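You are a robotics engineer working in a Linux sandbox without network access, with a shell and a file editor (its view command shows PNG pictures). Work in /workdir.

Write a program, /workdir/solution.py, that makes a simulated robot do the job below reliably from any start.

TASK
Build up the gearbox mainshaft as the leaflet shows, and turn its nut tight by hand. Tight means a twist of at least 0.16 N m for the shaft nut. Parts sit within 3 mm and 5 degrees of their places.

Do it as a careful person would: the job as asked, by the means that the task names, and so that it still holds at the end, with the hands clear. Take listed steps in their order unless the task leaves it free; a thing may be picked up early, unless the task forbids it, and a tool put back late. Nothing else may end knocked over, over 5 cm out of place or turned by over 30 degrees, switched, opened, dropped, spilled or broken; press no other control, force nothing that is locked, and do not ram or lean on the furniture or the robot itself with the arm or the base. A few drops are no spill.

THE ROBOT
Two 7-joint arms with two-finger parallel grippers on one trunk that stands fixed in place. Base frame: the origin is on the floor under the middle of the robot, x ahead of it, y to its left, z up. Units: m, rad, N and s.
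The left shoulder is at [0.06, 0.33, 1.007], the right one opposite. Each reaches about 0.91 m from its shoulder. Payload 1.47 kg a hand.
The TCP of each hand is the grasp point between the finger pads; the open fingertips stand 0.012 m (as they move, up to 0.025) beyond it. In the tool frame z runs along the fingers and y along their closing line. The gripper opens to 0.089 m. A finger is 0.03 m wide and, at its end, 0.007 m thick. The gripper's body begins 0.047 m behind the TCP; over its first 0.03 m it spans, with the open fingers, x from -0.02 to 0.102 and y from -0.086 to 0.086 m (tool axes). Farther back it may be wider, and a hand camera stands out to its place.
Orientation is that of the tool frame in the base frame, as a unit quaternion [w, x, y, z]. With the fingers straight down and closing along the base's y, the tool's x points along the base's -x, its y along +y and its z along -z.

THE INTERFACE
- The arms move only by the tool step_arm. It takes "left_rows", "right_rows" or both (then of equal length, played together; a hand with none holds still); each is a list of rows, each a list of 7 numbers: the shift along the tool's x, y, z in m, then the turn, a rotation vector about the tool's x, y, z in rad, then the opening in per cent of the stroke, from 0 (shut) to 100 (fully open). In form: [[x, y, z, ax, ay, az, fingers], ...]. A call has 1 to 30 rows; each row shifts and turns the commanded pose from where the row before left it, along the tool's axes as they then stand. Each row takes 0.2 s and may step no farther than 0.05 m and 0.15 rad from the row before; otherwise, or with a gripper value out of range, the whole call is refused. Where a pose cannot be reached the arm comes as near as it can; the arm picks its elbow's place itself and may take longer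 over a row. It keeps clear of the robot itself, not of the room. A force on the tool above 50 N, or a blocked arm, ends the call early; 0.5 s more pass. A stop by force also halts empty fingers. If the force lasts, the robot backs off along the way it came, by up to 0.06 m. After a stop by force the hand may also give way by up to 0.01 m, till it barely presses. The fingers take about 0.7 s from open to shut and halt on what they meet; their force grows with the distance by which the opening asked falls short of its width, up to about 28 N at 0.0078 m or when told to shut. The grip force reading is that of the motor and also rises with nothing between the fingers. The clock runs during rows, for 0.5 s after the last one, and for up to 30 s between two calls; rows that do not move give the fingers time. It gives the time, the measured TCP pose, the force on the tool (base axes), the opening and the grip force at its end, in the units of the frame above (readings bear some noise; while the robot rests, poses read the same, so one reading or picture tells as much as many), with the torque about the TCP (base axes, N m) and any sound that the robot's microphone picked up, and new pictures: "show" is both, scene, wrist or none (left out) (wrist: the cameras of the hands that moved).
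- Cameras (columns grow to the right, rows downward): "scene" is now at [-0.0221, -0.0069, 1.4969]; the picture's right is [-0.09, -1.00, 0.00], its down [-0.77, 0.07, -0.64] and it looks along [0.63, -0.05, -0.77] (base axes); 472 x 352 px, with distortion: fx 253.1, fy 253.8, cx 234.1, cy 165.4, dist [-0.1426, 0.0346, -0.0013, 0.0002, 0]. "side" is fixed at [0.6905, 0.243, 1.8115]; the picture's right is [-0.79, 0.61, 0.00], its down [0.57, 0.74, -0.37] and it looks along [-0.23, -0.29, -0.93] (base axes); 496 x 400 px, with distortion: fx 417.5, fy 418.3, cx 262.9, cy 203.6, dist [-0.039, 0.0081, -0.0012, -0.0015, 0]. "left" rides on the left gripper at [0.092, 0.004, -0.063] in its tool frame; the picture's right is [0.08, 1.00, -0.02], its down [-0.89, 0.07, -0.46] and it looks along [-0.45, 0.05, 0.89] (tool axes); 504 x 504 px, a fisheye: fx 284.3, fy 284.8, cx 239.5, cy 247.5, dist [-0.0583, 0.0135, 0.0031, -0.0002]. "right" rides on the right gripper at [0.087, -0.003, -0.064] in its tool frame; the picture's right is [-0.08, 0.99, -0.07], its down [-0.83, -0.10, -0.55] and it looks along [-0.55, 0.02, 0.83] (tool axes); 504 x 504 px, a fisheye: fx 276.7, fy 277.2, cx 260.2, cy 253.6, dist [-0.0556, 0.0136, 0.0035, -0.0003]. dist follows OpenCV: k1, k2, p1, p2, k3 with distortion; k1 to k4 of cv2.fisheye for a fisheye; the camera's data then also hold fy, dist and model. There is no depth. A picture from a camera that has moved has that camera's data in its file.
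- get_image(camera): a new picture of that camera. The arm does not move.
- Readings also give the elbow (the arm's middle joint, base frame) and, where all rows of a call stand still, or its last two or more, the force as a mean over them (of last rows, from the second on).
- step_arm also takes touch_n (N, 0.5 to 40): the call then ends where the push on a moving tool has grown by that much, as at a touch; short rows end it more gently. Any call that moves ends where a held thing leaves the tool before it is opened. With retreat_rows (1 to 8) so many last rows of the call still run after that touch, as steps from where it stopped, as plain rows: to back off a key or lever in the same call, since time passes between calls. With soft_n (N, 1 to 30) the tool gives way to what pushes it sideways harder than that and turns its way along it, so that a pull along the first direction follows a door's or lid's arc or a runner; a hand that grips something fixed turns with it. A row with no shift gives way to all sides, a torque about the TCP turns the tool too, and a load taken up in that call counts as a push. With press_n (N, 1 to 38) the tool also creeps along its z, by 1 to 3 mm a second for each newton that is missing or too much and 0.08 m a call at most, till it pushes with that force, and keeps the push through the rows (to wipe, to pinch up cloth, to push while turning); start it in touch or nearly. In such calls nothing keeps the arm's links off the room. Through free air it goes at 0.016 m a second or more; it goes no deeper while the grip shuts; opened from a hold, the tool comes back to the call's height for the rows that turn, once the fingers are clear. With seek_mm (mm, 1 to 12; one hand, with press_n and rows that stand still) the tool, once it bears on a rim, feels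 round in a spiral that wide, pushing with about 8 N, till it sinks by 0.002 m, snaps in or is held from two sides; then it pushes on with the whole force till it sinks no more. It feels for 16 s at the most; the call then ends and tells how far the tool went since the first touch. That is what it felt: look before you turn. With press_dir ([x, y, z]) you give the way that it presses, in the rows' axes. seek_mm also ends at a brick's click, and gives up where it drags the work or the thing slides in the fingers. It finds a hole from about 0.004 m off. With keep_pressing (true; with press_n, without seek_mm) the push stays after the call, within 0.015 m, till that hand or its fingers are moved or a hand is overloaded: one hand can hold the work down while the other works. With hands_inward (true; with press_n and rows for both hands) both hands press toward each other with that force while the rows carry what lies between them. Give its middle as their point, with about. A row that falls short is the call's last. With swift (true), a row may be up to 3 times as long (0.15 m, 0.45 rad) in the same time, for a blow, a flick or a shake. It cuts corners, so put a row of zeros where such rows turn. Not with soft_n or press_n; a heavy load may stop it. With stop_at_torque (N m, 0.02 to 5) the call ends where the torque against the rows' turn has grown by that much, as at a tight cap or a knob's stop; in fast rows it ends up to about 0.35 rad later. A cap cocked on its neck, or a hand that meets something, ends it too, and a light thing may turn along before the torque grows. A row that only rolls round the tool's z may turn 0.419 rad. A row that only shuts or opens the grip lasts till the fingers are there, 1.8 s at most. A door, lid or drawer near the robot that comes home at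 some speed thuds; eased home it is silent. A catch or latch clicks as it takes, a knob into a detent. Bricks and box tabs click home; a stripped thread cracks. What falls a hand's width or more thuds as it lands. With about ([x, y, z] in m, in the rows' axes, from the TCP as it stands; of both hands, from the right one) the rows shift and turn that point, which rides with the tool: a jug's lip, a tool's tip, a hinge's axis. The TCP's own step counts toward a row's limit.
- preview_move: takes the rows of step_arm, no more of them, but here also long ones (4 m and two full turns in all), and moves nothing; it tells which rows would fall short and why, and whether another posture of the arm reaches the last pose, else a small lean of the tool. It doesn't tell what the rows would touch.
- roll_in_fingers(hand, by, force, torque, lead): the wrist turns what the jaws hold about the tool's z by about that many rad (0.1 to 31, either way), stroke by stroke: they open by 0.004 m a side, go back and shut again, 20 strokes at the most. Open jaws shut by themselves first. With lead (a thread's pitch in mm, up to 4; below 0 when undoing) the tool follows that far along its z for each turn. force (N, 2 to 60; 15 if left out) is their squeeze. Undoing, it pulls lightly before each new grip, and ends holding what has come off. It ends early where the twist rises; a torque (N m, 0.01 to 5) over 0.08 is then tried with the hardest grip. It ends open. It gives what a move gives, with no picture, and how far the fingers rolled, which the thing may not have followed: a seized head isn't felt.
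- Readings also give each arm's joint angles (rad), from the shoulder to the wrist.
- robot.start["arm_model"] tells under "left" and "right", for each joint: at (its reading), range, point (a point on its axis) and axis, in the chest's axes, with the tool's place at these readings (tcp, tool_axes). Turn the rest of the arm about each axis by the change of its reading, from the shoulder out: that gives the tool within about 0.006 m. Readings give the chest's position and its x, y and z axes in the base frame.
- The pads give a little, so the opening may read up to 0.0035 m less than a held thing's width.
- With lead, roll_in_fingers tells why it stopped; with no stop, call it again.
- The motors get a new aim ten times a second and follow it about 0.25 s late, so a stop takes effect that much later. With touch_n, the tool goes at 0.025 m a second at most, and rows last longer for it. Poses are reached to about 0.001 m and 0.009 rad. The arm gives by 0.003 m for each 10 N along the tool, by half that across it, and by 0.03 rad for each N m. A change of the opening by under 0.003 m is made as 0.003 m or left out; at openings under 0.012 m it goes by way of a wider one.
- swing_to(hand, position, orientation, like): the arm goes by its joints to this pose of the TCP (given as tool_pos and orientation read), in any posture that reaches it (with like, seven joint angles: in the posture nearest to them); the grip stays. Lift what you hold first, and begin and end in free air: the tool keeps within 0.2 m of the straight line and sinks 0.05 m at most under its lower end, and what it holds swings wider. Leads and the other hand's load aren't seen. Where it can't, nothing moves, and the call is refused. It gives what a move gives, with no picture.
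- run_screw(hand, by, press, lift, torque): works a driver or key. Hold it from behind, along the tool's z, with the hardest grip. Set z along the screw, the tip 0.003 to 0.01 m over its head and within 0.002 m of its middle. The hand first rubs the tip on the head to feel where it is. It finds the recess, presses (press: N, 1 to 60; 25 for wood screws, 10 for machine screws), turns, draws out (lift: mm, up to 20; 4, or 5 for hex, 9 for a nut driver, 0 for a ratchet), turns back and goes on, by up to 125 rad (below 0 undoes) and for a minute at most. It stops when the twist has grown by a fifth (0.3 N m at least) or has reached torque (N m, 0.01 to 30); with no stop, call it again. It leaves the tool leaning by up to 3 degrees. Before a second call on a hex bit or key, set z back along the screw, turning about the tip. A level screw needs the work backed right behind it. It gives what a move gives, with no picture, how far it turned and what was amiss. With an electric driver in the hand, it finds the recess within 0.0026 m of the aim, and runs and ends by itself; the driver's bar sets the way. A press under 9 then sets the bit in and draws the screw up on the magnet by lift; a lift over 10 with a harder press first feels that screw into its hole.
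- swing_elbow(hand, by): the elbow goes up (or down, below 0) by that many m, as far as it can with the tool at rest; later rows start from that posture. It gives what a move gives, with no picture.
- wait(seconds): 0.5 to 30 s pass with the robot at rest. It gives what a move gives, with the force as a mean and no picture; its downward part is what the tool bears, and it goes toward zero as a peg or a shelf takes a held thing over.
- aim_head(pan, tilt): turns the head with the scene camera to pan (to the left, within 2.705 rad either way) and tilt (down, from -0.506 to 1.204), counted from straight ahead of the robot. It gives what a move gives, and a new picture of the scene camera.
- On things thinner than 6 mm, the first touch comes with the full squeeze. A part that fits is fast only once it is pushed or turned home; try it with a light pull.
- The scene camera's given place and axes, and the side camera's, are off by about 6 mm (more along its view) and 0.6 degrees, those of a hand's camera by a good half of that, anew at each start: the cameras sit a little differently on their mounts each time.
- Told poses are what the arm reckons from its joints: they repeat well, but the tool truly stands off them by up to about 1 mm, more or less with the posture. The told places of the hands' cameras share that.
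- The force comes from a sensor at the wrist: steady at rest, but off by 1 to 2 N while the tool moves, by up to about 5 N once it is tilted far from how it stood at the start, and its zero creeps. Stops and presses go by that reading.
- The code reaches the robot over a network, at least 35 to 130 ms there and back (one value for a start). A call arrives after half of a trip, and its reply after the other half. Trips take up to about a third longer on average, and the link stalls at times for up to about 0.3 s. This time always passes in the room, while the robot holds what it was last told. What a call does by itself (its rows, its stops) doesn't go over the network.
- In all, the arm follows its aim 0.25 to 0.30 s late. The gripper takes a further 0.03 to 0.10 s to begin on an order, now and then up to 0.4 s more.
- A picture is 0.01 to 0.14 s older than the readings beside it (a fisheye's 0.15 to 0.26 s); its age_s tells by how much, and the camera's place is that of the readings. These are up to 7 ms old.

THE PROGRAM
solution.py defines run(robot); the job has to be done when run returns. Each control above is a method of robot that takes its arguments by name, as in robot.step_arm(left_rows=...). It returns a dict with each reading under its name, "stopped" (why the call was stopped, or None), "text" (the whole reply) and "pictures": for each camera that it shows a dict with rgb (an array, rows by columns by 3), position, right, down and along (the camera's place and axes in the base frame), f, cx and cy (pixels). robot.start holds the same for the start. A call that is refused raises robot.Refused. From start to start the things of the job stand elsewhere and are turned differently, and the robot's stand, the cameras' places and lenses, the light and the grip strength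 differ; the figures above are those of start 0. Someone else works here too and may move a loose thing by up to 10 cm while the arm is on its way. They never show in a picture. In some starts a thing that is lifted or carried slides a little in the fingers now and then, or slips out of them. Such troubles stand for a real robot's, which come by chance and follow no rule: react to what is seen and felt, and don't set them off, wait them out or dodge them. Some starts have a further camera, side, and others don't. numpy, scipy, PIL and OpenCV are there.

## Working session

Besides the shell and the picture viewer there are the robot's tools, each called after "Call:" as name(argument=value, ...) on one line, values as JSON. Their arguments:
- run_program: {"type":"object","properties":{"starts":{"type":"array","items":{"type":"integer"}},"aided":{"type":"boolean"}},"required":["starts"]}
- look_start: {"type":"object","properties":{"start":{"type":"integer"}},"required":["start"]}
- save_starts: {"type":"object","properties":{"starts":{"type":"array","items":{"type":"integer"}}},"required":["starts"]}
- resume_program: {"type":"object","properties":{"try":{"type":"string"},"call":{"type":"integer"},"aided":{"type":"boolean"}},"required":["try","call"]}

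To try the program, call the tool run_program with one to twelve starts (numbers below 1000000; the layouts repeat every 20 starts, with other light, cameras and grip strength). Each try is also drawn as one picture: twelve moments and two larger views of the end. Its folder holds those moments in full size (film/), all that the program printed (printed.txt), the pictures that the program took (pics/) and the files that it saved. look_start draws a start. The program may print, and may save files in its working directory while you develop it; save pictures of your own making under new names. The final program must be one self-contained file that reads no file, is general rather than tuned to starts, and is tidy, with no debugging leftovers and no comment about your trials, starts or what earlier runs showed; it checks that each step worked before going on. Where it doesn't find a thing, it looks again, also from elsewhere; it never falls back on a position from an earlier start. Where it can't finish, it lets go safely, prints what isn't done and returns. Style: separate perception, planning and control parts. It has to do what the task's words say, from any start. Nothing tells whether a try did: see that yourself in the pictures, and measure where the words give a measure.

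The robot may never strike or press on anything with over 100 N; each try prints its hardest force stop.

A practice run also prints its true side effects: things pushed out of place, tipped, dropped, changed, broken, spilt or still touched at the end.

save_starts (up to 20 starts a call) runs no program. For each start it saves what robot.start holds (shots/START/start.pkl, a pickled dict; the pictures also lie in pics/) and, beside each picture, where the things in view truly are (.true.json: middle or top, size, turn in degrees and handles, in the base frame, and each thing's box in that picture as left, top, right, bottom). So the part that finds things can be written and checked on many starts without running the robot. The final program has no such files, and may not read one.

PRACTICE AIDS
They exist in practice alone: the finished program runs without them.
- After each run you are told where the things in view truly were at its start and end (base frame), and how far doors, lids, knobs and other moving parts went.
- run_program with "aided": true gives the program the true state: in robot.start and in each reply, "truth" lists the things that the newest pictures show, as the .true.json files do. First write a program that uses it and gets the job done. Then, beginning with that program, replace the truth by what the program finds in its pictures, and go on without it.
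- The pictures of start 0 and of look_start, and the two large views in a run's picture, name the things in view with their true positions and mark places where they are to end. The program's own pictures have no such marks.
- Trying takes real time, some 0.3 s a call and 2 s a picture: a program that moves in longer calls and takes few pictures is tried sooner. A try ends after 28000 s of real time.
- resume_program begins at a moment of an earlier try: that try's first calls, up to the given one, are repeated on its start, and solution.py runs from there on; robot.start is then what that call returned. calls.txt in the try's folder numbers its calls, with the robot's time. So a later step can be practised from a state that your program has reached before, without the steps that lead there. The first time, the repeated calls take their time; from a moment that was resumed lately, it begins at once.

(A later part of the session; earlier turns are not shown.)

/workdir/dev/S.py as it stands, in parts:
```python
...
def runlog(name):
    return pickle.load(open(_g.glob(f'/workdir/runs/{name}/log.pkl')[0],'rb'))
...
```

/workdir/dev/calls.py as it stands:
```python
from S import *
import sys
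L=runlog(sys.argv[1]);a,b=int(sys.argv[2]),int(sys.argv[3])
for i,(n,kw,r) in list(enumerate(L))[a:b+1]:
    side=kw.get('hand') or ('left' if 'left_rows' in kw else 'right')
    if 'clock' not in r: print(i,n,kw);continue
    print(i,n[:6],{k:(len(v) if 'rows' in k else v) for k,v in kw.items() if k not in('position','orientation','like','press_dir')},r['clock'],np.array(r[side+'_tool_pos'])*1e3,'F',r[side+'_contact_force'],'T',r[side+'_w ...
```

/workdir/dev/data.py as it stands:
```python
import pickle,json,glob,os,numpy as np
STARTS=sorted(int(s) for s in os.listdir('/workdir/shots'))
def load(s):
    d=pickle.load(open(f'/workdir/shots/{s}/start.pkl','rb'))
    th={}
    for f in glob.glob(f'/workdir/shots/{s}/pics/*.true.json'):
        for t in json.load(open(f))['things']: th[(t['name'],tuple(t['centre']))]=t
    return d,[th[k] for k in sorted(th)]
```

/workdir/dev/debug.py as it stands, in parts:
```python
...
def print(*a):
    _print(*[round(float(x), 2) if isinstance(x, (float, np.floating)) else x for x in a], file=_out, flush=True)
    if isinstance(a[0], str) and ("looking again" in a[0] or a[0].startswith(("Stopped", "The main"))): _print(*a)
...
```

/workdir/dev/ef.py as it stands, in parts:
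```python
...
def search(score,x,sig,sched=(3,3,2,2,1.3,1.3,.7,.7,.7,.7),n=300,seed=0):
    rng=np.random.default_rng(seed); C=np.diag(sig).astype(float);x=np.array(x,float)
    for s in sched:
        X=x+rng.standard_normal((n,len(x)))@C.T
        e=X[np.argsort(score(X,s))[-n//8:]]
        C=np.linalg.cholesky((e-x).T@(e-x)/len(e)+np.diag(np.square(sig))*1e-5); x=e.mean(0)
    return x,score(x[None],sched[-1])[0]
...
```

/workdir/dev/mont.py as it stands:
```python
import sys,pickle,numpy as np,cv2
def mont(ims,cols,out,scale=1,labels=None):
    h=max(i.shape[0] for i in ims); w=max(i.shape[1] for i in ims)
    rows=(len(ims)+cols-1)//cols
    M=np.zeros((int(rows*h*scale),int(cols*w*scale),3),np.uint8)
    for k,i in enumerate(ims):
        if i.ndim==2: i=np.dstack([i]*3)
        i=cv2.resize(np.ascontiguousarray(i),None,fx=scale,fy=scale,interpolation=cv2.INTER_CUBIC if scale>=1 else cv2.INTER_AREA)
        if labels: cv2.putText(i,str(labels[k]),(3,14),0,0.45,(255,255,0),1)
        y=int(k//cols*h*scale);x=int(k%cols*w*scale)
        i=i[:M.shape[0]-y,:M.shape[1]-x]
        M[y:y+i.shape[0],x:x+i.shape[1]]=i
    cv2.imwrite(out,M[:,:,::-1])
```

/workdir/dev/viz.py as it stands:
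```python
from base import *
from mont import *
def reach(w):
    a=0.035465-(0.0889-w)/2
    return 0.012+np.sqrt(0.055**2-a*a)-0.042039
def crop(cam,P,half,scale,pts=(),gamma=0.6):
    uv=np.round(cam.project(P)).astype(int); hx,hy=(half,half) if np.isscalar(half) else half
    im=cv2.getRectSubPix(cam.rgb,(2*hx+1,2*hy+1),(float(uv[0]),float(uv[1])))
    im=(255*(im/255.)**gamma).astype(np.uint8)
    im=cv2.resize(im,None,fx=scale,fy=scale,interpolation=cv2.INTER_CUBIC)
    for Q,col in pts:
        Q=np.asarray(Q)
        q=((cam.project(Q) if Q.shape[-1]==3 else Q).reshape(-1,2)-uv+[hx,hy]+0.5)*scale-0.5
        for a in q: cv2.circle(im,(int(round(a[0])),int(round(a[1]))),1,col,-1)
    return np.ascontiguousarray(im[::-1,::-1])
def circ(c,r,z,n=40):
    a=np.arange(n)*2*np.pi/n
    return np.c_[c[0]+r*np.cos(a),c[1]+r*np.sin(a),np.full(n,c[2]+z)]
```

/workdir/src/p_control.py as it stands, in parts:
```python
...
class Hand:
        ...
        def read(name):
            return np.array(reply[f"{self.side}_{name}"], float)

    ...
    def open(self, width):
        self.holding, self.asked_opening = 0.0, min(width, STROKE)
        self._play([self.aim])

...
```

Call:
run_program(starts=[200,201,202,203,204,205,206,207,209,210,211,217], aided=true)

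```text
start 200: the program ran to its end; ended at 977 s after 411 calls; force stops 0; side effects: none; picture: runs/019_start200/film.png
truly, at the start (base frame, m): large bearing middle [0.573, 0.292, 0.748], turned 165.0 degrees; large gear middle [0.566, -0.267, 0.754], turned 69.0 degrees; synchro hub middle [0.524, -0.015, 0.753], turned 173.0 degrees; medium gear middle [0.642, -0.419, 0.752], turned 76.0 degrees; bronze spacer middle [0.57, 0.058, 0.747], turned 49.0 degrees; small gear middle [0.453, 0.114, 0.748], turned 10.0 degrees; small bearing middle [0.66, -0.205, 0.747], turned 107.0 degrees; synchro ring middle [0.486, -0.131, 0.745], turned 129.0 degrees; synchro ring middle [0.643, -0.309, 0.745], turned -148.0 degrees; shaft nut middle [0.726, 0.189, 0.748], turned -156.0 degrees
truly, at the end (base frame, m): large bearing middle [0.613, -0.117, 0.777], turned 115.0 degrees; large gear middle [0.613, -0.116, 0.797], turned 120.0 degrees; synchro hub middle [0.613, -0.117, 0.821], turned 55.0 degrees; medium gear middle [0.613, -0.117, 0.844], turned 117.0 degrees; bronze spacer middle [0.613, -0.117, 0.86], turned 29.0 degrees; small gear middle [0.614, -0.117, 0.872], turned -20.0 degrees; small bearing middle [0.614, -0.116, 0.885], turned 137.0 degrees; synchro ring middle [0.614, -0.116, 0.809], turned 154.0 degrees; synchro ring middle [0.613, -0.117, 0.833], turned -108.0 degrees; shaft nut middle [0.614, -0.117, 0.898], turned 180.0 degrees
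synchro ring: the right hand did not arrive (out of reach); looking again
synchro ring: the right hand did not arrive (out of reach); looking again
synchro hub: it is no longer where it was; looking again
The mainshaft is built up and its nut is tight.

start 201: the program ran to its end; ended at 988 s after 447 calls; force stops 0; side effects: none; picture: runs/019_start201/film.png
truly, at the start (base frame, m): large bearing middle [0.44, -0.05, 0.741], turned 3.0 degrees; large gear middle [0.394, 0.3, 0.746], turned -90.0 degrees; synchro hub middle [0.525, -0.081, 0.745], turned 73.0 degrees; medium gear middle [0.641, -0.226, 0.744], turned 98.0 degrees; bronze spacer middle [0.412, 0.03, 0.739], turned 150.0 degrees; small gear middle [0.551, 0.165, 0.74], turned -56.0 degrees; small bearing middle [0.472, -0.211, 0.739], turned -127.0 degrees; synchro ring middle [0.631, -0.028, 0.737], turned 11.0 degrees; synchro ring middle [0.566, 0.405, 0.737], turned 176.0 degrees; shaft nut middle [0.489, 0.267, 0.74], turned 173.0 degrees
truly, at the end (base frame, m): large bearing middle [0.552, 0.043, 0.77], turned 12.0 degrees; large gear middle [0.551, 0.043, 0.789], turned 161.0 degrees; synchro hub middle [0.552, 0.044, 0.814], turned -5.0 degrees; medium gear middle [0.551, 0.043, 0.836], turned 131.0 degrees; bronze spacer middle [0.552, 0.043, 0.853], turned 150.0 degrees; small gear middle [0.552, 0.043, 0.865], turned -77.0 degrees; small bearing middle [0.552, 0.043, 0.878], turned -98.0 degrees; synchro ring middle [0.551, 0.044, 0.825], turned 51.0 degrees; synchro ring middle [0.551, 0.043, 0.802], turned 104.0 degrees; shaft nut middle [0.552, 0.043, 0.89], turned -43.0 degrees
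synchro hub: it slipped out of the fingers; looking again
synchro hub: it slipped out of the fingers; looking again
synchro ring: it is no longer where it was; looking again
synchro ring: it is no longer where it was; looking again
The mainshaft is built up and its nut is tight.

start 202: the program ran to its end; ended at 916 s after 409 calls; force stops 0; side effects: none; picture: runs/019_start202/film.png
truly, at the start (base frame, m): large bearing middle [0.413, 0.243, 0.75], turned -164.0 degrees; large gear middle [0.504, 0.253, 0.755], turned 167.0 degrees; synchro hub middle [0.564, -0.009, 0.754], turned -38.0 degrees; medium gear middle [0.373, 0.354, 0.753], turned 113.0 degrees; bronze spacer middle [0.556, -0.277, 0.748], turned 110.0 degrees; small gear middle [0.51, -0.099, 0.749], turned 103.0 degrees; small bearing middle [0.422, 0.067, 0.748], turned -116.0 degrees; synchro ring middle [0.434, -0.024, 0.746], turned 61.0 degrees; synchro ring middle [0.45, 0.357, 0.746], turned -53.0 degrees; shaft nut middle [0.628, -0.179, 0.749], turned 132.0 degrees
truly, at the end (base frame, m): large bearing middle [0.513, 0.096, 0.779], turned 165.0 degrees; large gear middle [0.513, 0.096, 0.799], turned 128.0 degrees; synchro hub middle [0.514, 0.097, 0.823], turned -22.0 degrees; medium gear middle [0.514, 0.096, 0.846], turned -23.0 degrees; bronze spacer middle [0.513, 0.097, 0.862], turned 162.0 degrees; small gear middle [0.513, 0.096, 0.874], turned 123.0 degrees; small bearing middle [0.514, 0.096, 0.887], turned -115.0 degrees; synchro ring middle [0.513, 0.097, 0.811], turned 71.0 degrees; synchro ring middle [0.513, 0.096, 0.835], turned -118.0 degrees; shaft nut middle [0.513, 0.096, 0.9], turned -124.0 degrees
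synchro ring: it is no longer where it was; looking again
medium gear: it jammed on the shaft; looking again
bronze spacer: it slipped out of the fingers; looking again
shaft nut: it slipped out of the fingers; looking again
The mainshaft is built up and its nut is tight.

start 203: the program ran to its end; ended at 1112 s after 473 calls; force stops 0; side effects: none; picture: runs/019_start203/film.png
truly, at the start (base frame, m): large bearing middle [0.597, 0.321, 0.751], turned 146.0 degrees; large gear middle [0.662, 0.003, 0.756], turned 103.0 degrees; synchro hub middle [0.633, 0.217, 0.756], turned -44.0 degrees; medium gear middle [0.722, -0.208, 0.754], turned -123.0 degrees; bronze spacer middle [0.682, -0.094, 0.749], turned 64.0 degrees; small gear middle [0.735, 0.449, 0.75], turned 147.0 degrees; small bearing middle [0.488, 0.218, 0.749], turned -77.0 degrees; synchro ring middle [0.52, 0.024, 0.747], turned -46.0 degrees; synchro ring middle [0.549, -0.196, 0.747], turned -68.0 degrees; shaft nut middle [0.529, 0.385, 0.75], turned 160.0 degrees
truly, at the end (base frame, m): large bearing middle [0.624, 0.109, 0.78], turned 89.0 degrees; large gear middle [0.624, 0.109, 0.801], turned 65.0 degrees; synchro hub middle [0.624, 0.109, 0.825], turned -114.0 degrees; medium gear middle [0.623, 0.108, 0.848], turned -93.0 degrees; bronze spacer middle [0.624, 0.109, 0.865], turned 84.0 degrees; small gear middle [0.624, 0.108, 0.878], turned -90.0 degrees; small bearing middle [0.624, 0.109, 0.891], turned -97.0 degrees; synchro ring middle [0.624, 0.108, 0.813], turned -42.0 degrees; synchro ring middle [0.623, 0.109, 0.837], turned -36.0 degrees; shaft nut middle [0.624, 0.108, 0.904], turned 175.0 degrees
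large bearing: it jammed on the shaft; looking again
synchro ring: the left hand did not arrive (out of reach); looking again
small gear: it slipped out of the fingers; looking again
shaft nut: it slipped out of the fingers; looking again
The mainshaft is built up and its nut is tight.

start 204: the program ran to its end; ended at 616 s after 249 calls; force stops 0; side effects: none; picture: runs/019_start204/film.png
truly, at the start (base frame, m): large bearing middle [0.565, 0.29, 0.752], turned -171.0 degrees; large gear middle [0.603, 0.013, 0.757], turned -118.0 degrees; synchro hub middle [0.53, 0.519, 0.757], turned 63.0 degrees; medium gear middle [0.637, 0.225, 0.755], turned -75.0 degrees; bronze spacer middle [0.692, -0.06, 0.751], turned -24.0 degrees; small gear middle [0.468, 0.036, 0.752], turned -48.0 degrees; small bearing middle [0.576, -0.139, 0.751], turned -33.0 degrees; synchro ring middle [0.39, 0.198, 0.749], turned -65.0 degrees; synchro ring middle [0.475, 0.218, 0.749], turned 35.0 degrees; shaft nut middle [0.476, 0.372, 0.751], turned -132.0 degrees
truly, at the end (base frame, m): large bearing middle [0.569, 0.163, 0.781], turned -26.0 degrees; large gear middle [0.569, 0.163, 0.801], turned -149.0 degrees; synchro hub middle [0.568, 0.163, 0.826], turned 3.0 degrees; medium gear middle [0.569, 0.163, 0.849], turned 145.0 degrees; bronze spacer middle [0.568, 0.163, 0.866], turned -14.0 degrees; small gear middle [0.569, 0.162, 0.878], turned -28.0 degrees; small bearing middle [0.569, 0.162, 0.891], turned -3.0 degrees; synchro ring middle [0.569, 0.163, 0.814], turned -125.0 degrees; synchro ring middle [0.569, 0.163, 0.838], turned 23.0 degrees; shaft nut middle [0.569, 0.163, 0.904], turned 180.0 degrees
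The mainshaft is built up and its nut is tight.

start 205: the program ran to its end; ended at 882 s after 390 calls; force stops 0; side effects: none; picture: runs/019_start205/film.png
truly, at the start (base frame, m): large bearing middle [0.447, 0.251, 0.749], turned -162.0 degrees; large gear middle [0.408, 0.085, 0.754], turned -100.0 degrees; synchro hub middle [0.403, -0.054, 0.754], turned 130.0 degrees; medium gear middle [0.435, -0.156, 0.753], turned 15.0 degrees; bronze spacer middle [0.322, 0.426, 0.748], turned 15.0 degrees; small gear middle [0.492, -0.082, 0.749], turned -35.0 degrees; small bearing middle [0.335, 0.054, 0.748], turned 108.0 degrees; synchro ring middle [0.589, -0.27, 0.746], turned 168.0 degrees; synchro ring middle [0.495, -0.365, 0.746], turned 100.0 degrees; shaft nut middle [0.609, -0.18, 0.748], turned 97.0 degrees
truly, at the end (base frame, m): large bearing middle [0.508, 0.009, 0.778], turned 131.0 degrees; large gear middle [0.408, 0.085, 0.754], turned -100.0 degrees; synchro hub middle [0.403, -0.054, 0.754], turned 130.0 degrees; medium gear middle [0.435, -0.156, 0.753], turned 15.0 degrees; bronze spacer middle [0.322, 0.426, 0.748], turned 15.0 degrees; small gear middle [0.492, -0.082, 0.749], turned -35.0 degrees; small bearing middle [0.335, 0.054, 0.748], turned 108.0 degrees; synchro ring middle [0.589, -0.27, 0.746], turned 168.0 degrees; synchro ring middle [0.495, -0.365, 0.746], turned 100.0 degrees; shaft nut middle [0.609, -0.18, 0.748], turned 97.0 degrees
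large bearing: the left hand did not arrive (out of reach); looking again
large bearing: the fingers met something; looking again
large bearing: the fingers met something; looking again
large bearing: the fingers met something; looking again
large bearing: the fingers met something; looking again
large bearing: the fingers met something; looking again
large bearing: the fingers met something; looking again
large bearing: the fingers met something; looking again
large bearing: the fingers met something; looking again
large bearing: the fingers met something; looking again
Stopped: the large bearing could not be fitted. Not done: large bearing, large gear, synchro ring, synchro hub, synchro ring, medium gear, bronze spacer, small gear, small bearing, shaft nut.

start 206: the program ran to its end; ended at 777 s after 323 calls; force stops 0; side effects: none; picture: runs/019_start206/film.png
truly, at the start (base frame, m): large bearing middle [0.578, 0.357, 0.745], turned -43.0 degrees; large gear middle [0.643, -0.075, 0.75], turned -112.0 degrees; synchro hub middle [0.569, 0.185, 0.75], turned 47.0 degrees; medium gear middle [0.557, -0.139, 0.749], turned -34.0 degrees; bronze spacer middle [0.691, -0.292, 0.744], turned -158.0 degrees; small gear middle [0.635, 0.014, 0.745], turned -163.0 degrees; small bearing middle [0.5, 0.306, 0.744], turned 84.0 degrees; synchro ring middle [0.691, -0.173, 0.742], turned -145.0 degrees; synchro ring middle [0.461, 0.439, 0.742], turned 152.0 degrees; shaft nut middle [0.463, 0.156, 0.744], turned 79.0 degrees
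truly, at the end (base frame, m): large bearing middle [0.61, 0.104, 0.775], turned -106.0 degrees; large gear middle [0.609, 0.104, 0.795], turned -82.0 degrees; synchro hub middle [0.61, 0.104, 0.82], turned 7.0 degrees; medium gear middle [0.61, 0.104, 0.842], turned -13.0 degrees; bronze spacer middle [0.61, 0.104, 0.859], turned -118.0 degrees; small gear middle [0.61, 0.104, 0.872], turned 177.0 degrees; small bearing middle [0.61, 0.104, 0.885], turned 54.0 degrees; synchro ring middle [0.609, 0.104, 0.831], turned -105.0 degrees; synchro ring middle [0.61, 0.104, 0.807], turned 83.0 degrees; shaft nut middle [0.61, 0.104, 0.898], turned 136.0 degrees
large bearing: it is no longer where it was; looking again
The mainshaft is built up and its nut is tight.

start 207: the program ran to its end; ended at 1157 s after 515 calls; force stops 0; side effects: none; picture: runs/019_start207/film.png
truly, at the start (base frame, m): large bearing middle [0.372, -0.18, 0.744], turned 36.0 degrees; large gear middle [0.309, 0.308, 0.749], turned 30.0 degrees; synchro hub middle [0.462, -0.158, 0.748], turned 76.0 degrees; medium gear middle [0.436, 0.317, 0.747], turned 37.0 degrees; bronze spacer middle [0.556, -0.277, 0.742], turned 144.0 degrees; small gear middle [0.429, -0.273, 0.743], turned -131.0 degrees; small bearing middle [0.363, -0.05, 0.742], turned 107.0 degrees; synchro ring middle [0.431, 0.226, 0.74], turned 172.0 degrees; synchro ring middle [0.402, 0.405, 0.74], turned -124.0 degrees; shaft nut middle [0.515, 0.477, 0.743], turned 111.0 degrees; mainshaft leaflet middle [0.637, 0.161, 0.862], turned -77.0 degrees
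truly, at the end (base frame, m): large bearing middle [0.456, 0.094, 0.772], turned 64.0 degrees; large gear middle [0.457, 0.093, 0.791], turned -42.0 degrees; synchro hub middle [0.456, 0.094, 0.814], turned 155.0 degrees; medium gear middle [0.457, 0.093, 0.836], turned -3.0 degrees; bronze spacer middle [0.456, 0.094, 0.852], turned -167.0 degrees; small gear middle [0.456, 0.094, 0.864], turned -11.0 degrees; small bearing middle [0.457, 0.094, 0.876], turned 131.0 degrees; synchro ring middle [0.456, 0.093, 0.826], turned -151.0 degrees; synchro ring middle [0.457, 0.094, 0.803], turned 175.0 degrees; shaft nut middle [0.457, 0.094, 0.889], turned -46.0 degrees
large bearing: it slipped out of the fingers; looking again
large gear: it slipped out of the fingers; looking again
large gear: it slipped out of the fingers; looking again
synchro ring: it is no longer where it was; looking again
synchro ring: it slipped out of the fingers; looking again
synchro ring: it slipped out of the fingers; looking again
synchro ring: it slipped out of the fingers; looking again
The mainshaft is built up and its nut is tight.

start 209: the program ran to its end; ended at 647 s after 254 calls; force stops 0; side effects: none; picture: runs/019_start209/film.png
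truly, at the start (base frame, m): large bearing middle [0.684, 0.317, 0.748], turned 11.0 degrees; large gear middle [0.345, 0.222, 0.754], turned 1.0 degrees; synchro hub middle [0.422, -0.116, 0.753], turned -46.0 degrees; medium gear middle [0.561, -0.264, 0.752], turned -9.0 degrees; bronze spacer middle [0.526, -0.105, 0.747], turned 165.0 degrees; small gear middle [0.492, -0.212, 0.748], turned 33.0 degrees; small bearing middle [0.58, -0.083, 0.747], turned 13.0 degrees; synchro ring middle [0.383, -0.052, 0.745], turned -132.0 degrees; synchro ring middle [0.43, 0.131, 0.745], turned -123.0 degrees; shaft nut middle [0.417, 0.344, 0.747], turned 22.0 degrees
truly, at the end (base frame, m): large bearing middle [0.514, 0.018, 0.777], turned -37.0 degrees; large gear middle [0.513, 0.018, 0.796], turned -59.0 degrees; synchro hub middle [0.514, 0.018, 0.82], turned -37.0 degrees; medium gear middle [0.513, 0.018, 0.842], turned 31.0 degrees; bronze spacer middle [0.514, 0.018, 0.859], turned -175.0 degrees; small gear middle [0.514, 0.018, 0.871], turned 64.0 degrees; small bearing middle [0.514, 0.018, 0.883], turned 23.0 degrees; synchro ring middle [0.514, 0.018, 0.832], turned -120.0 degrees; synchro ring middle [0.514, 0.018, 0.809], turned 166.0 degrees; shaft nut middle [0.514, 0.018, 0.896], turned 51.0 degrees
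The mainshaft is built up and its nut is tight.

start 210: the program ran to its end; ended at 898 s after 322 calls; force stops 0; side effects: none; picture: runs/019_start210/film.png
truly, at the start (base frame, m): large bearing middle [0.508, 0.086, 0.747], turned -96.0 degrees; large gear middle [0.353, -0.213, 0.752], turned 10.0 degrees; synchro hub middle [0.404, 0.053, 0.751], turned -161.0 degrees; medium gear middle [0.346, -0.012, 0.75], turned 90.0 degrees; bronze spacer middle [0.375, -0.338, 0.745], turned -83.0 degrees; small gear middle [0.498, 0.006, 0.746], turned -105.0 degrees; small bearing middle [0.328, -0.118, 0.745], turned 12.0 degrees; synchro ring middle [0.319, -0.376, 0.743], turned 110.0 degrees; synchro ring middle [0.518, 0.29, 0.743], turned -54.0 degrees; shaft nut middle [0.481, -0.362, 0.746], turned 149.0 degrees; mainshaft leaflet middle [0.664, -0.065, 0.878], turned -92.0 degrees
truly, at the end (base frame, m): large bearing middle [0.46, -0.082, 0.777], turned -126.0 degrees; large gear middle [0.46, -0.082, 0.797], turned 77.0 degrees; synchro hub middle [0.46, -0.083, 0.822], turned -144.0 degrees; medium gear middle [0.46, -0.083, 0.846], turned 91.0 degrees; bronze spacer middle [0.46, -0.082, 0.863], turned -13.0 degrees; small gear middle [0.46, -0.083, 0.876], turned -84.0 degrees; small bearing middle [0.46, -0.083, 0.889], turned 23.0 degrees; synchro ring middle [0.46, -0.083, 0.81], turned -140.0 degrees; synchro ring middle [0.461, -0.083, 0.834], turned -4.0 degrees; shaft nut middle [0.46, -0.083, 0.902], turned 9.0 degrees
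large gear: it is no longer where it was; looking again
shaft nut: it stuck on its thread; looking again
The mainshaft is built up and its nut is tight.

start 211: the program ran to its end; ended at 827 s after 333 calls; force stops 0; side effects: none; picture: runs/019_start211/film.png
truly, at the start (base frame, m): large bearing middle [0.545, 0.122, 0.744], turned 137.0 degrees; large gear middle [0.365, -0.286, 0.75], turned -148.0 degrees; synchro hub middle [0.421, -0.162, 0.749], turned -21.0 degrees; medium gear middle [0.351, 0.369, 0.748], turned -156.0 degrees; bronze spacer middle [0.428, 0.124, 0.743], turned -136.0 degrees; small gear middle [0.371, 0.053, 0.744], turned 100.0 degrees; small bearing middle [0.317, -0.412, 0.743], turned 78.0 degrees; synchro ring middle [0.519, -0.142, 0.741], turned 71.0 degrees; synchro ring middle [0.518, 0.368, 0.741], turned 134.0 degrees; shaft nut middle [0.521, -0.248, 0.743], turned -51.0 degrees
truly, at the end (base frame, m): large bearing middle [0.489, -0.054, 0.773], turned 69.0 degrees; large gear middle [0.489, -0.055, 0.793], turned -95.0 degrees; synchro hub middle [0.489, -0.054, 0.818], turned 31.0 degrees; medium gear middle [0.49, -0.055, 0.84], turned 64.0 degrees; bronze spacer middle [0.489, -0.055, 0.857], turned -169.0 degrees; small gear middle [0.489, -0.054, 0.869], turned 80.0 degrees; small bearing middle [0.489, -0.054, 0.882], turned -153.0 degrees; synchro ring middle [0.489, -0.055, 0.829], turned 123.0 degrees; synchro ring middle [0.489, -0.055, 0.806], turned -151.0 degrees; shaft nut middle [0.489, -0.055, 0.895], turned 39.0 degrees
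large bearing: it slipped out of the fingers; looking again
synchro ring: the left hand did not arrive (out of reach); looking again
The mainshaft is built up and its nut is tight.

start 217: the program ran to its end; ended at 952 s after 396 calls; force stops 0; side effects: none; picture: runs/019_start217/film.png
truly, at the start (base frame, m): large bearing middle [0.495, -0.493, 0.746], turned -71.0 degrees; large gear middle [0.595, -0.273, 0.752], turned -118.0 degrees; synchro hub middle [0.524, -0.074, 0.751], turned -68.0 degrees; medium gear middle [0.642, 0.152, 0.75], turned -72.0 degrees; bronze spacer middle [0.678, 0.047, 0.745], turned 93.0 degrees; small gear middle [0.654, -0.418, 0.746], turned -126.0 degrees; small bearing middle [0.71, 0.168, 0.745], turned -34.0 degrees; synchro ring middle [0.58, 0.047, 0.743], turned -84.0 degrees; synchro ring middle [0.671, -0.215, 0.743], turned -120.0 degrees; shaft nut middle [0.482, -0.297, 0.745], turned -7.0 degrees
truly, at the end (base frame, m): large bearing middle [0.615, -0.117, 0.775], turned 13.0 degrees; large gear middle [0.615, -0.117, 0.795], turned -73.0 degrees; synchro hub middle [0.615, -0.117, 0.819], turned -67.0 degrees; medium gear middle [0.615, -0.117, 0.841], turned -101.0 degrees; bronze spacer middle [0.615, -0.116, 0.857], turned 82.0 degrees; small gear middle [0.615, -0.117, 0.87], turned -96.0 degrees; small bearing middle [0.615, -0.116, 0.882], turned -67.0 degrees; synchro ring middle [0.615, -0.117, 0.807], turned -74.0 degrees; synchro ring middle [0.615, -0.117, 0.83], turned -92.0 degrees; shaft nut middle [0.615, -0.117, 0.895], turned -146.0 degrees
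synchro ring: it is no longer where it was; looking again
synchro ring: it is no longer where it was; looking again
small bearing: the left hand did not arrive (out of reach); looking again
The mainshaft is built up and its nut is tight.
```

```bash
cd /workdir/dev && cat > tr.py <<'E'
import glob,sys,re
for f in sorted(glob.glob('/workdir/runs/%s/out.txt'%sys.argv[1])):
    n=0
    for blk in open(f).read().split('===== ')[1:]:
        if re.search(sys.argv[2],blk):
            n+=1
            if n<=int((sys.argv[3:] or [2])[0]): print('##',f.split('/')[3],'\n'.join(l[:150] for l in blk.strip().split('\n')))
E
python tr.py '019*' 'out of reach|jammed|stuck|met some'
```

```text
## 019_start200 synchro ring right 0.63 -1.05 -0.7 cost 1.09  call 79
    near[81] TRUE [-0.7  0.1  0.4] 0 | [0.1 0.1 0. ] like 0.52 0.01
    near[83] TRUE [-1.   0.2  0.4] 0 | [ 0.  -0.3 -0. ] like 0.65 0.96
    shut[87] TRUE [-1.   0.2  0.4] 0 | w -0.68 inhand [ 1.4 -0.1  0.9] [-0.3 -0.6] 0.57
    over[91] TRUE [-0.6  0.3  1.1] 1 | inhand [ 1.7 -0.1  1. ] [-0.1  0.8] 0.53 shaft [ 1.2 -0.1 -0. ] 0.52
      gap -0.7 F [ 0.  -0.4  0.9]
      seek -1.2 F [ 2.5 -9.   6.9]
    end [-0.7  1.4 -1.2]
synchro ring: the right hand did not arrive (out of reach); looking again
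    threaded? [-1.   0.8  0.8] 0.6 [0.6, 0.6, 0.6, 0.6, 0.6, 0.6]
stock 8 of 8
## 019_start200 synchro ring right 0.63 -0.7 -0.7 cost 1.39  call 128
    near[130] TRUE [ 0.7  0.7 -1.2] 0 | [-0.5  0.6 -0. ] like 0.59 0.12
    near[132] TRUE [ 1.   0.4 -1.2] 0 | [-0.   0.5 -0. ] like 0.5 0.31
    shut[136] TRUE [ 1.   0.4 -1.2] 0 | w -0.88 inhand [-0.6  0.2 -4.1] [1.3 9.5] 0.40
      gap 0.6 F [-0.2  0.4 -0.1]
      seek -0.8 F [1.9 0.4 8.5]
    end [-1.5 -0.9 -0.8]
synchro ring: the right hand did not arrive (out of reach); looking again
    threaded? [ 0.2 -1.2 -0.9] 0.6 [0.6, 0.6, 0.6, 0.6, 0.6, 0.6]
stock 8 of 8
## 019_start202 medium gear left 0.3 2.44 1.22 cost 0.46  call 176
    near[178] TRUE [ 1.3  0.2 -0.8] 0 | [ 1.4  2.3 -0. ] like 0.66 0.44
    near[180] TRUE [ 1.4 -0.3 -0.8] 0 | [-0.2 -0.4 -0. ] like 0.64 0.2
    shut[184] TRUE [ 1.4 -0.3 -0.8] 0 | w 0.03 inhand [-1.1 -0.2 -0.2] [-0.8  0.5] 0.48
    over[188] TRUE [ 1.8  0.8 -1.1] 1 | inhand [ 1.4  0.6 -1.2] [ 0.7 -1.2] 0.48 shaft [-0.1 -0.3  0. ] 0.60
      gap 4.1 F [ 0.   0.6 -0.3]
      gap 3.8 F [-0.6  0.6  1.8]
      [191 399s] stopped in row 2 (left hand): it sank and bears again, or is held from two sides; the commanded pose is now th 
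      seek 3.8 F [ 0.5 -0.8 -0.5]
      gap 3.6 F [-0.2 -0.3  1.6]
      [193 406s] stopped in row 2 (left hand): it sank and bears again, or is held from two sides; the commanded pose is now th 
      seek 3.6 F [ 1.  -0.9 -0.3]
    end [-0.2  0.5  3.6]
medium gear: it jammed on the shaft; looking again
stock 5 of 5
## 019_start203 large bearing left 0.63 1.22 0.52 cost 1.33  call 33
    near[35] TRUE [-0.7 -0.1  0.5] 0 | [-0.  -0.9  0. ] like 0.77 0.02
    near[37] TRUE [-0.8 -0.3  0.5] 0 | [-0.1  0.2  0. ] like 0.6 0.36
    shut[41] TRUE [-0.8 -0.3  0.5] 0 | w -0.73 inhand [ 4.6 -0.5  0. ] [-0.1  0.1] 0.56
    over[45] TRUE [ 0.2 -0.1 -3.1] 0 | inhand [ 2.6  0.4 -3.5] [ 0.4 -1. ] 0.56 shaft [0.2 0.2 0. ] 0.56
      gap 8.4 F [-0.7  0.8  1.3]
      gap 8.3 F [-1.   0.3  1.5]
      seek 7.3 F [5.1 6.4 4.7]
      gap 7.2 F [0.8 0.4 1.6]
      seek 6.5 F [-5.3  4.6 11.3]
    end [-1.7 -0.7  6.5]
large bearing: it jammed on the shaft; looking again
stock 10 of 10
## 019_start203 synchro ring left 0.63 0.7 0.7 cost 1.07  call 137
    near[139] TRUE [-0.1 -0.3 -0.2] 0 | [-0.1 -0.7 -0. ] like 0.81 0.02
    near[141] TRUE [-0.2 -0.3 -0.2] 0 | [ 0.1  0.  -0. ] like 0.71 0.02
    shut[145] TRUE [-0.2 -0.3 -0.2] 0 | w 0.07 inhand [ 2.  -0.4 -0.1] [-0.1  0.7] 0.67
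    over[149] TRUE [-0.2 -0.3  0.6] 0 | inhand [ 2.4 -0.5  0.1] [0.  0.8] 0.64 shaft [0. 0. 0.] 0.56
      gap 1.7 F [-0.1 -0.5 -0.2]
      gap -0.5 F [-0.1 -0.4  0.7]
      seek -2.5 F [7.2 8.5 5.7]
    end [-2.3 -0.8 -2.5]
synchro ring: the left hand did not arrive (out of reach); looking again
    threaded? [-0.5 -1.4  0.1] 0.6 [0.6, 0.6, 0.6, 0.6, 0.6, 0.6]
stock 8 of 8
## 019_start205 large bearing left 0.63 1.75 0.52 cost 1.33  call 33
    near[35] TRUE [ 0.3  0.3 -0.2] 0 | [ 0.9  0.8 -0. ] like 0.69 0.03
    near[37] TRUE [ 0.4  0.1 -0.2] 0 | [-0.1 -0.2  0. ] like 0.59 0.18
    shut[41] TRUE [ 0.4  0.1 -0.2] 0 | w -0.09 inhand [17.5 -0.4 -5. ] [ 0.1 11.1] 0.44
    over[45] TRUE [-0.   0.1 -0.9] 1 | inhand [ 1.6  0.3 -1. ] [ 0.5 -0.5] 0.48 shaft [1.  0.3 0. ] 0.50
      gap 91.5 F [1.  0.  0.7]
      gap 90.8 F [0.6 0.  0.3]
      seek 10.3 F [2.8 1.3 0.6]
      gap 2.2 F [3.8 0.2 0.5]
      gap 1.7 F [0.9 0.5 0.8]
      seek 0.6 F [10.2  6.6  5.4]
    end [-0.6  0.2  0.6]
large bearing: the left hand did not arrive (out of reach); looking again
    threaded? [ 0.2 -0.3 -0.8] 0.54 [0.54, np.float64(0.51), 0.54, np.float64(0.51), 0.54, 0.54]
stock 10 of 10
## 019_start205 large bearing right 0.63 -0.0 -0.0 cost 1.75  call 86
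    near[88] TRUE [-0.9  0.7  0.9] 0 | [ 0.9 -0.3 -0. ] like 0.53 0.05
    near[90] TRUE [-1.4  0.5  0.9] 0 | [0.5 0.1 0. ] like 0.44 0.24
large bearing: the fingers met something; looking again
    threaded? [ 0.3 -0.7 -1.6] 0.52 [0.52, np.float64(0.49), 0.52, np.float64(0.47), 0.52, 0.52]
stock 10 of 10
## 019_start210 shaft nut right 0.0 -0.87 -0.17 cost 0.01  call 258
    near[260] TRUE [-0.   0.7  0.5] 0 | [-0.3 -0.7 -0. ] like 0.7 0.02
    near[262] TRUE [-0.3  0.7  0.5] 0 | [ 0.1 -0.2 -0. ] like 0.67 0.16
    shut[266] TRUE [0.5 0.1 0.5] 0 | w 0.18 inhand [-1.4 -0.2  1.4] [-1.3  1.1] 0.45
    over[270] TRUE [-0.2  0.3  0.9] 1 | inhand [-0.5 -0.1  1. ] [-0.2 -0.5] 0.45 shaft [0. 0. 0.] 0.00
      gap 1.1 F [-0.1  0.1 -2.5]
    end [0.8 0.2 7.4]
      [272] rolled 20.77
      [273 670s] the twist at the wrist rose to the torque asked for 13.49
      [274 682s] the twist at the wrist rose to the torque asked for 0.02
      nut gap 4.9
      [275] rolled -15.01
shaft nut: it stuck on its thread; looking again
    threaded? [ 0.1 -0.2  3.9] 0.34 [np.float64(0.39), np.float64(0.27), np.float32(0.56), np.float32(0.24), np.float32(0.54), np.float32(0.58)]
stock 1 of 1
## 019_start211 synchro ring left 0.63 2.09 -2.79 cost 1.36  call 122
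    near[124] TRUE [-0.1 -0.3  0.6] 0 | [ 0.1  1.  -0. ] like 0.7 0.02
    near[126] TRUE [-0.  -0.   0.6] 0 | [0.2 0.1 0. ] like 0.57 0.11
    shut[130] TRUE [-0.  -0.   0.6] 0 | w -0.23 inhand [0.9 0.3 0.1] [0.4 2.3] 0.41
    over[134] TRUE [0.2 0.2 0.8] 0 | inhand [ 1.1 -0.9 -0. ] [-0.3 -1. ] 0.47 shaft [1.2 0.  0. ] 0.50
      gap 2.8 F [ 0.2 -0.1 -0.4]
      gap 2.2 F [ 0.4  0.3 -0.1]
      seek -0.9 F [-3.6 -8.5  6.2]
    end [-0.9 -1.3 -0.9]
synchro ring: the left hand did not arrive (out of reach); looking again
    threaded? [0.4 0.3 0.1] 0.57 [0.57, 0.57, 0.57, 0.57, 0.57, 0.57]
stock 8 of 8
## 019_start217 small bearing left 0.3 0.17 -0.35 cost 0.59  call 312
    near[314] TRUE [ 0.5  0.4 -0.9] 0 | [ 0.4 -0.8 -0. ] like 0.68 0.07
    near[316] TRUE [ 0.4  0.5 -0.9] 0 | [ 0.2 -0.1  0. ] like 0.64 0.04
    shut[320] TRUE [ 0.4  0.5 -0.9] 0 | w 0.29 inhand [ 2.8 -0.1 -1.5] [ 1.3 -1.8] 0.54
    over[324] TRUE [ 0.5  0.7 -1.1] 0 | inhand [-0.6 -0.3  0.1] [ 1.2 -0.1] 0.55 shaft [ 0.  -0.1  0. ] 0.45
      gap 20.2 F [ 0.3  0.2 -0.3]
      gap 19.4 F [0.  0.  0.1]
      seek -0.5 F [ 5.  -0.6  5.9]
    end [-0.5  0.1 -0.5]
small bearing: the left hand did not arrive (out of reach); looking again
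    threaded? [-0.4 -0.2  0.2] 0.51 [0.51, 0.51, 0.51, 0.51, 0.51, 0.51]
stock 2 of 2
```

```bash
cd /workdir/dev && python calls.py 019_start200 92 96 | cut -c1-200; python calls.py 019_start205 49 55 | cut -c1-200;  python calls.py 019_start205 90 93 | cut -c1-200; python calls.py 019_start210 271 276 j| cut -c1-230; tail -12 ../runs/019_start210/out.txt; python calls.py 019_start203 40 45 | cut -c1-200; python - <<'E'
from S import *
L=runlog('019_start210')
for i in range(271,277): print(i,[(t['centre'],t['yaw'],t['tilt']) for t in L[i][2].get('truth') or [] if 'nut' in t['name']], L[i][2]['right_orientation'],L[i][2].get('strokes'))
L=runlog('019_start203')
for i in range(40,47): print(i,[(np.array(t['centre'])-L[i][2]['left_tool_pos'])*1e3 for t in L[i][2].get('truth') or [] if 'large bear' in t['name']])
L=runlog('019_start202')
for i in range(186,195,2): print(i,[(t['name'],t['centre'],t['tilt']) for t in L[i][2].get('truth') or [] if t['centre'][2]>.82])
L=runlog('019_start200');print(L[93][2]['text'][-400:]);print(L[94][1],L[95][1],L[94][2]['text'][-300:])
E
```

```text
92 step_a {'right_rows': 30, 'touch_n': 4.0} 207.2 [ 610.5 -115.4  851.9] F [-0.1, 0.2, -0.4] T [-0.02, 0.0, -0.04] w 0.0491  
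93 step_a {'right_rows': 8, 'touch_n': 4.0} 209.6 [ 610.9 -114.2  833.2] F [-0.3, -0.2, 0.6] T [0.01, -0.05, -0.01] w 0.0491  stopped in row 8 (right hand): the force on the tool changed by as
94 step_a {'right_rows': 2, 'press_n': 6.0, 'seek_mm': 4.0} 226.8 [ 610.3 -112.9  832.7] F [2.2, -8.8, 6.6] T [-0.06, -0.14, -0.04] w 0.0489  
95 step_a {'right_rows': 1} 228.3 [ 610.1 -113.2  832.7] F [0.0, -0.1, 0.1] T [0.02, 0.01, -0.03] w 0.064  
96 step_a {'right_rows': 2} 229.3 [ 606.3 -105.1  864. ] F [-0.3, 0.2, 0.0] T [-0.03, -0.03, -0.03] w 0.064  
49 step_a {'left_rows': 6, 'touch_n': 4.0} 125.2 [504.4   6.5 801.9] F [3.2, 0.5, -0.1] T [-0.08, -0.03, -0.06] w 0.0484  topped in row 5 (left hand): the force on the tool changed by as m
50 step_a {'left_rows': 1} 126.1 [504.4   6.5 802.1] F [2.3, -0.2, -1.1] T [0.11, -0.35, -0.02] w 0.0484  
51 step_a {'left_rows': 3, 'touch_n': 4.0} 127.2 [504.5   6.1 801.4] F [0.3, 0.8, 0.2] T [0.06, -0.25, -0.04] w 0.0484  topped in row 3 (left hand): the force on the tool changed by as m
52 step_a {'left_rows': 2, 'press_n': 6.0, 'seek_mm': 4.0} 144.5 [503.5   5.7 800.3] F [9.6, 6.9, 4.8] T [0.01, -0.02, -0.05] w 0.0484  
53 step_a {'left_rows': 1} 146.5 [503.5   5.8 800.3] F [-0.3, 0.2, 0.9] T [-0.07, 0.05, -0.02] w 0.0628  
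54 step_a {'left_rows': 2} 147.6 [494.7  -0.6 832.4] F [-0.4, 0.2, 0.9] T [-0.06, 0.03, -0.03] w 0.0628  
55 step_a {'left_rows': 5} 149.2 [493.6  -0.9 956.8] F [-0.4, 0.2, 1.0] T [-0.06, 0.05, -0.02] w 0.0628  
90 step_a {'right_rows': 1, 'show': 'wrist'} 227.1 [505.7   8.4 834.5] F [-0.4, 0.9, -0.4] T [-0.1, -0.05, -0.12] w 0.0628  
91 step_a {'right_rows': 1} 228.1 [505.7   8.4 834.5] F [-0.4, 0.9, -0.4] T [-0.1, -0.05, -0.12] w 0.0628  
92 step_a {'right_rows': 8, 'touch_n': 4.0} 230.5 [506.5   7.9 803.3] F [-1.1, 0.5, 0.3] T [-0.06, -0.11, -0.13] w 0.0628  topped in row 8 (right hand): the force on the tool changed by as 
93 step_a {'right_rows': 6} 232.5 [506.2   9.1 956.8] F [0.0, 1.1, -0.5] T [-0.12, -0.01, -0.14] w 0.0628  
271 step_a {'right_rows': 7, 'touch_n': 4.0} 538.0 [460.2 -82.9 929.8] F [-0.2, 0.3, -2.9] T [-0.01, 0.02, 0.01] w 0.0344 [ 0.02  0.05  0.54  2.1  -0.03  1.   -2.39] stopped in row 6 (right hand): the force on the tool changed by 
272 roll_i {'hand': 'right', 'by': 31.0, 'lead': 1.5, 'torque': 0.26} 602.3 [459.6 -82.9 928.7] F [0.0, 0.4, 0.1] T [-0.07, -0.02, 0.01] w 0.0517 [ 0.29  0.04  0.26  2.11 -0.01  0.99  2.66] fingers rolled: 20.769
strokes: 7
273 roll_i {'hand': 'right', 'by': 31.0, 'lead': 1.5, 'torque': 0.26} 670.0 [459.8 -82.9 927.2] F [0.1, 0.1, 0.1] T [-0.02, 0.0, 0.0] w 0.0517 [ 0.26  0.05  0.3   2.11 -0.01  0.99 -0.29] fingers rolled: 13.491
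strokes: 7
stopped: the twist at the wrist 
274 roll_i {'hand': 'right', 'by': 31.0, 'lead': 1.5, 'torque': 0.26} 682.1 [460.1 -82.6 927.3] F [0.0, 0.2, 0.2] T [-0.03, 0.0, 0.01] w 0.0517 [ 0.26  0.05  0.3   2.11 -0.01  0.99 -0.23] fingers rolled: 0.017
strokes: 2
stopped: the twist at the wrist r
275 roll_i {'hand': 'right', 'by': -31.0, 'lead': -1.5, 'torque': 0.52} 747.9 [460.2 -82.6 930.4] F [0.1, 0.1, 0.2] T [-0.02, 0.03, 0.01] w 0.0517 [ 0.21  0.05  0.35  2.09 -0.03  1.01 -2.65] fingers rolled: -15.01
strokes: 6
276 step_a {'right_rows': 1} 748.7 [460.2 -82.6 953.5] F [0.0, 0.3, 0.5] T [-0.05, -0.01, 0.0] w 0.0517 [ 0.21  0.03  0.35  2.05 -0.02  1.07 -2.66] 
===== shaft nut right 0.0 -0.17 -0.17 cost 0.01  call 306
    near[308] TRUE [1.  0.2 0.5] 0 | [-0.7  0.  -0. ] like 0.6 0.2
    near[310] TRUE [0.3 0.1 0.5] 0 | [ 0.6 -0.  -0. ] like 0.48 0.09
    shut[314] TRUE [0.3 0.1 0.5] 0 | w 0.18 inhand [ 0.5 -0.2 -0.1] [-2.9  1.8] 0.31
      gap -2.8 F [-1.4 -0.3  3.6]
    end [-0.  -0.   3.5]
      [316 878s] the twist at the wrist rose to the torque asked for 14.97
      [317 890s] the twist at the wrist rose to the torque asked for 0.02
      nut gap -0.3
    seat[320] TRUE [-0.1  0.4  0.4] 0 | [-0.  -0.  -0.2] tilt 1.59 0.39 0.63
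The mainshaft is built up and its nut is tight.
calls 323 clock 898.4 cpu 49
40 step_a {'left_rows': 2} 98.5 [595.9 318.5 771.5] F [0.0, -1.1, 1.3] T [0.03, 0.04, 0.02] w 0.0504  
41 step_a {'left_rows': 1, 'show': 'wrist'} 99.3 [595.9 318.5 771.5] F [0.1, -1.2, 1.2] T [0.05, 0.04, 0.01] w 0.0504  
42 step_a {'left_rows': 7} 101.4 [595.1 318.5 957.7] F [0.2, -1.0, -0.6] T [0.04, 0.04, 0.03] w 0.0504  
43 step_a {'left_rows': 8} 103.6 [621.1 107.1 958.2] F [0.3, -0.3, -1.9] T [0.04, 0.02, 0.04] w 0.0504  
44 step_a {'left_rows': 1} 104.8 [620.7 106.3 946.1] F [0.6, -0.6, -1.4] T [0.05, 0.09, 0.06] w 0.0504  
45 step_a {'left_rows': 1, 'show': 'wrist'} 105.6 [620.8 106.6 946.4] F [0.6, -0.6, -1.4] T [0.06, 0.09, 0.07] w 0.0504  
271 [([0.46, -0.083, 0.909], -177.0, 0)] [-0.001, 0.088, 0.996, -0.001] None
272 [([0.46, -0.083, 0.905], 74.0, 0)] [0.0, -0.499, 0.867, 0.002] 7
273 [([0.46, -0.083, 0.902], 15.0, 0)] [-0.004, 0.911, 0.413, -0.001] 7
274 [([0.46, -0.083, 0.902], 11.0, 0)] [-0.003, 0.924, 0.383, -0.001] 2
275 [([0.46, -0.083, 0.906], 152.0, 0)] [-0.001, -0.045, 0.999, -0.006] 6
276 [([0.46, -0.083, 0.906], 152.0, 0)] [-0.002, -0.045, 0.999, -0.005] None
40 [array([  1.1,   2.5, -20.5])]
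41 [array([  1.1,   2.5, -20.5])]
42 [array([  0.9,   2.5, -20.7])]
43 [array([  2.9,   0.9, -25.2])]
44 [array([  3.3,   1.7, -24.1])]
45 [array([  3.2,   1.4, -24.4])]
46 [array([  3.2,   1.5, -29. ])]
186 [('synchro hub', [0.513, 0.097, 0.823], 0), ('medium gear', [0.513, 0.097, 0.934], 0), ('synchro ring', [0.514, 0.098, 0.835], 0), ('mainshaft leaflet', [0.731, 0.14, 0.868], 0)]
188 [('synchro hub', [0.513, 0.097, 0.823], 0), ('medium gear', [0.513, 0.097, 0.923], 1), ('synchro ring', [0.514, 0.098, 0.835], 0), ('mainshaft leaflet', [0.731, 0.14, 0.868], 0)]
190 [('synchro hub', [0.513, 0.097, 0.823], 0), ('medium gear', [0.513, 0.096, 0.849], 2), ('synchro ring', [0.514, 0.098, 0.835], 0), ('mainshaft leaflet', [0.731, 0.14, 0.868], 0)]
192 [('synchro hub', [0.513, 0.097, 0.823], 0), ('medium gear', [0.513, 0.096, 0.848], 2), ('synchro ring', [0.514, 0.098, 0.835], 0), ('mainshaft leaflet', [0.731, 0.14, 0.868], 0)]
194 [('synchro hub', [0.513, 0.097, 0.823], 0), ('medium gear', [0.512, 0.097, 0.935], 2), ('synchro ring', [0.514, 0.098, 0.835], 0), ('mainshaft leaflet', [0.731, 0.14, 0.868], 0)]
047]
right_elbow: [0.2812, -0.3369, 1.206]
right joints allow a turn about the tool's z of: [4.189, -1.92]
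chest position: [-0.0, 0.0, 1.0069]
chest axes: [[1.0, 0.0, 0.0], [0.0, 1.0, 0.0], [0.0, 0.0, 1.0]]
head pan, tilt: [-0.087, 0.873]
stopped in row 8 (right hand): the force on the tool changed by as much as was asked; the commanded pose now lies on the row's line, as far along as the tool got
{'right_rows': [[0.0, 0.0, 0.0, 0.0, 0.0, 0.0, 42.44384449157965], [0.0, 0.0, 0.0, 0.0, 0.0, 0.0, 42.44384449157965]], 'press_n': 6.0, 'seek_mm': 4.0, 'press_dir': [0.5914846530626768, 0.0007916934229418726, 0.8063158676429781]} {'right_rows': [[0.0, 0.0, 0.0, 0.0, 0.0, 0.0, 71.65735268683314]]} .3281, 1.208]
right joints allow a turn about the tool's z of: [4.189, -1.92]
the right tool went since the first touch: [-0.0006, 0.0013, -0.0007]
chest position: [-0.0001, -0.0002, 1.0069]
chest axes: [[1.0, 0.0, 0.0001], [0.0, 1.0, 0.0002], [-0.0001, -0.0002, 1.0]]
head pan, tilt: [-0.087, 0.873]
```

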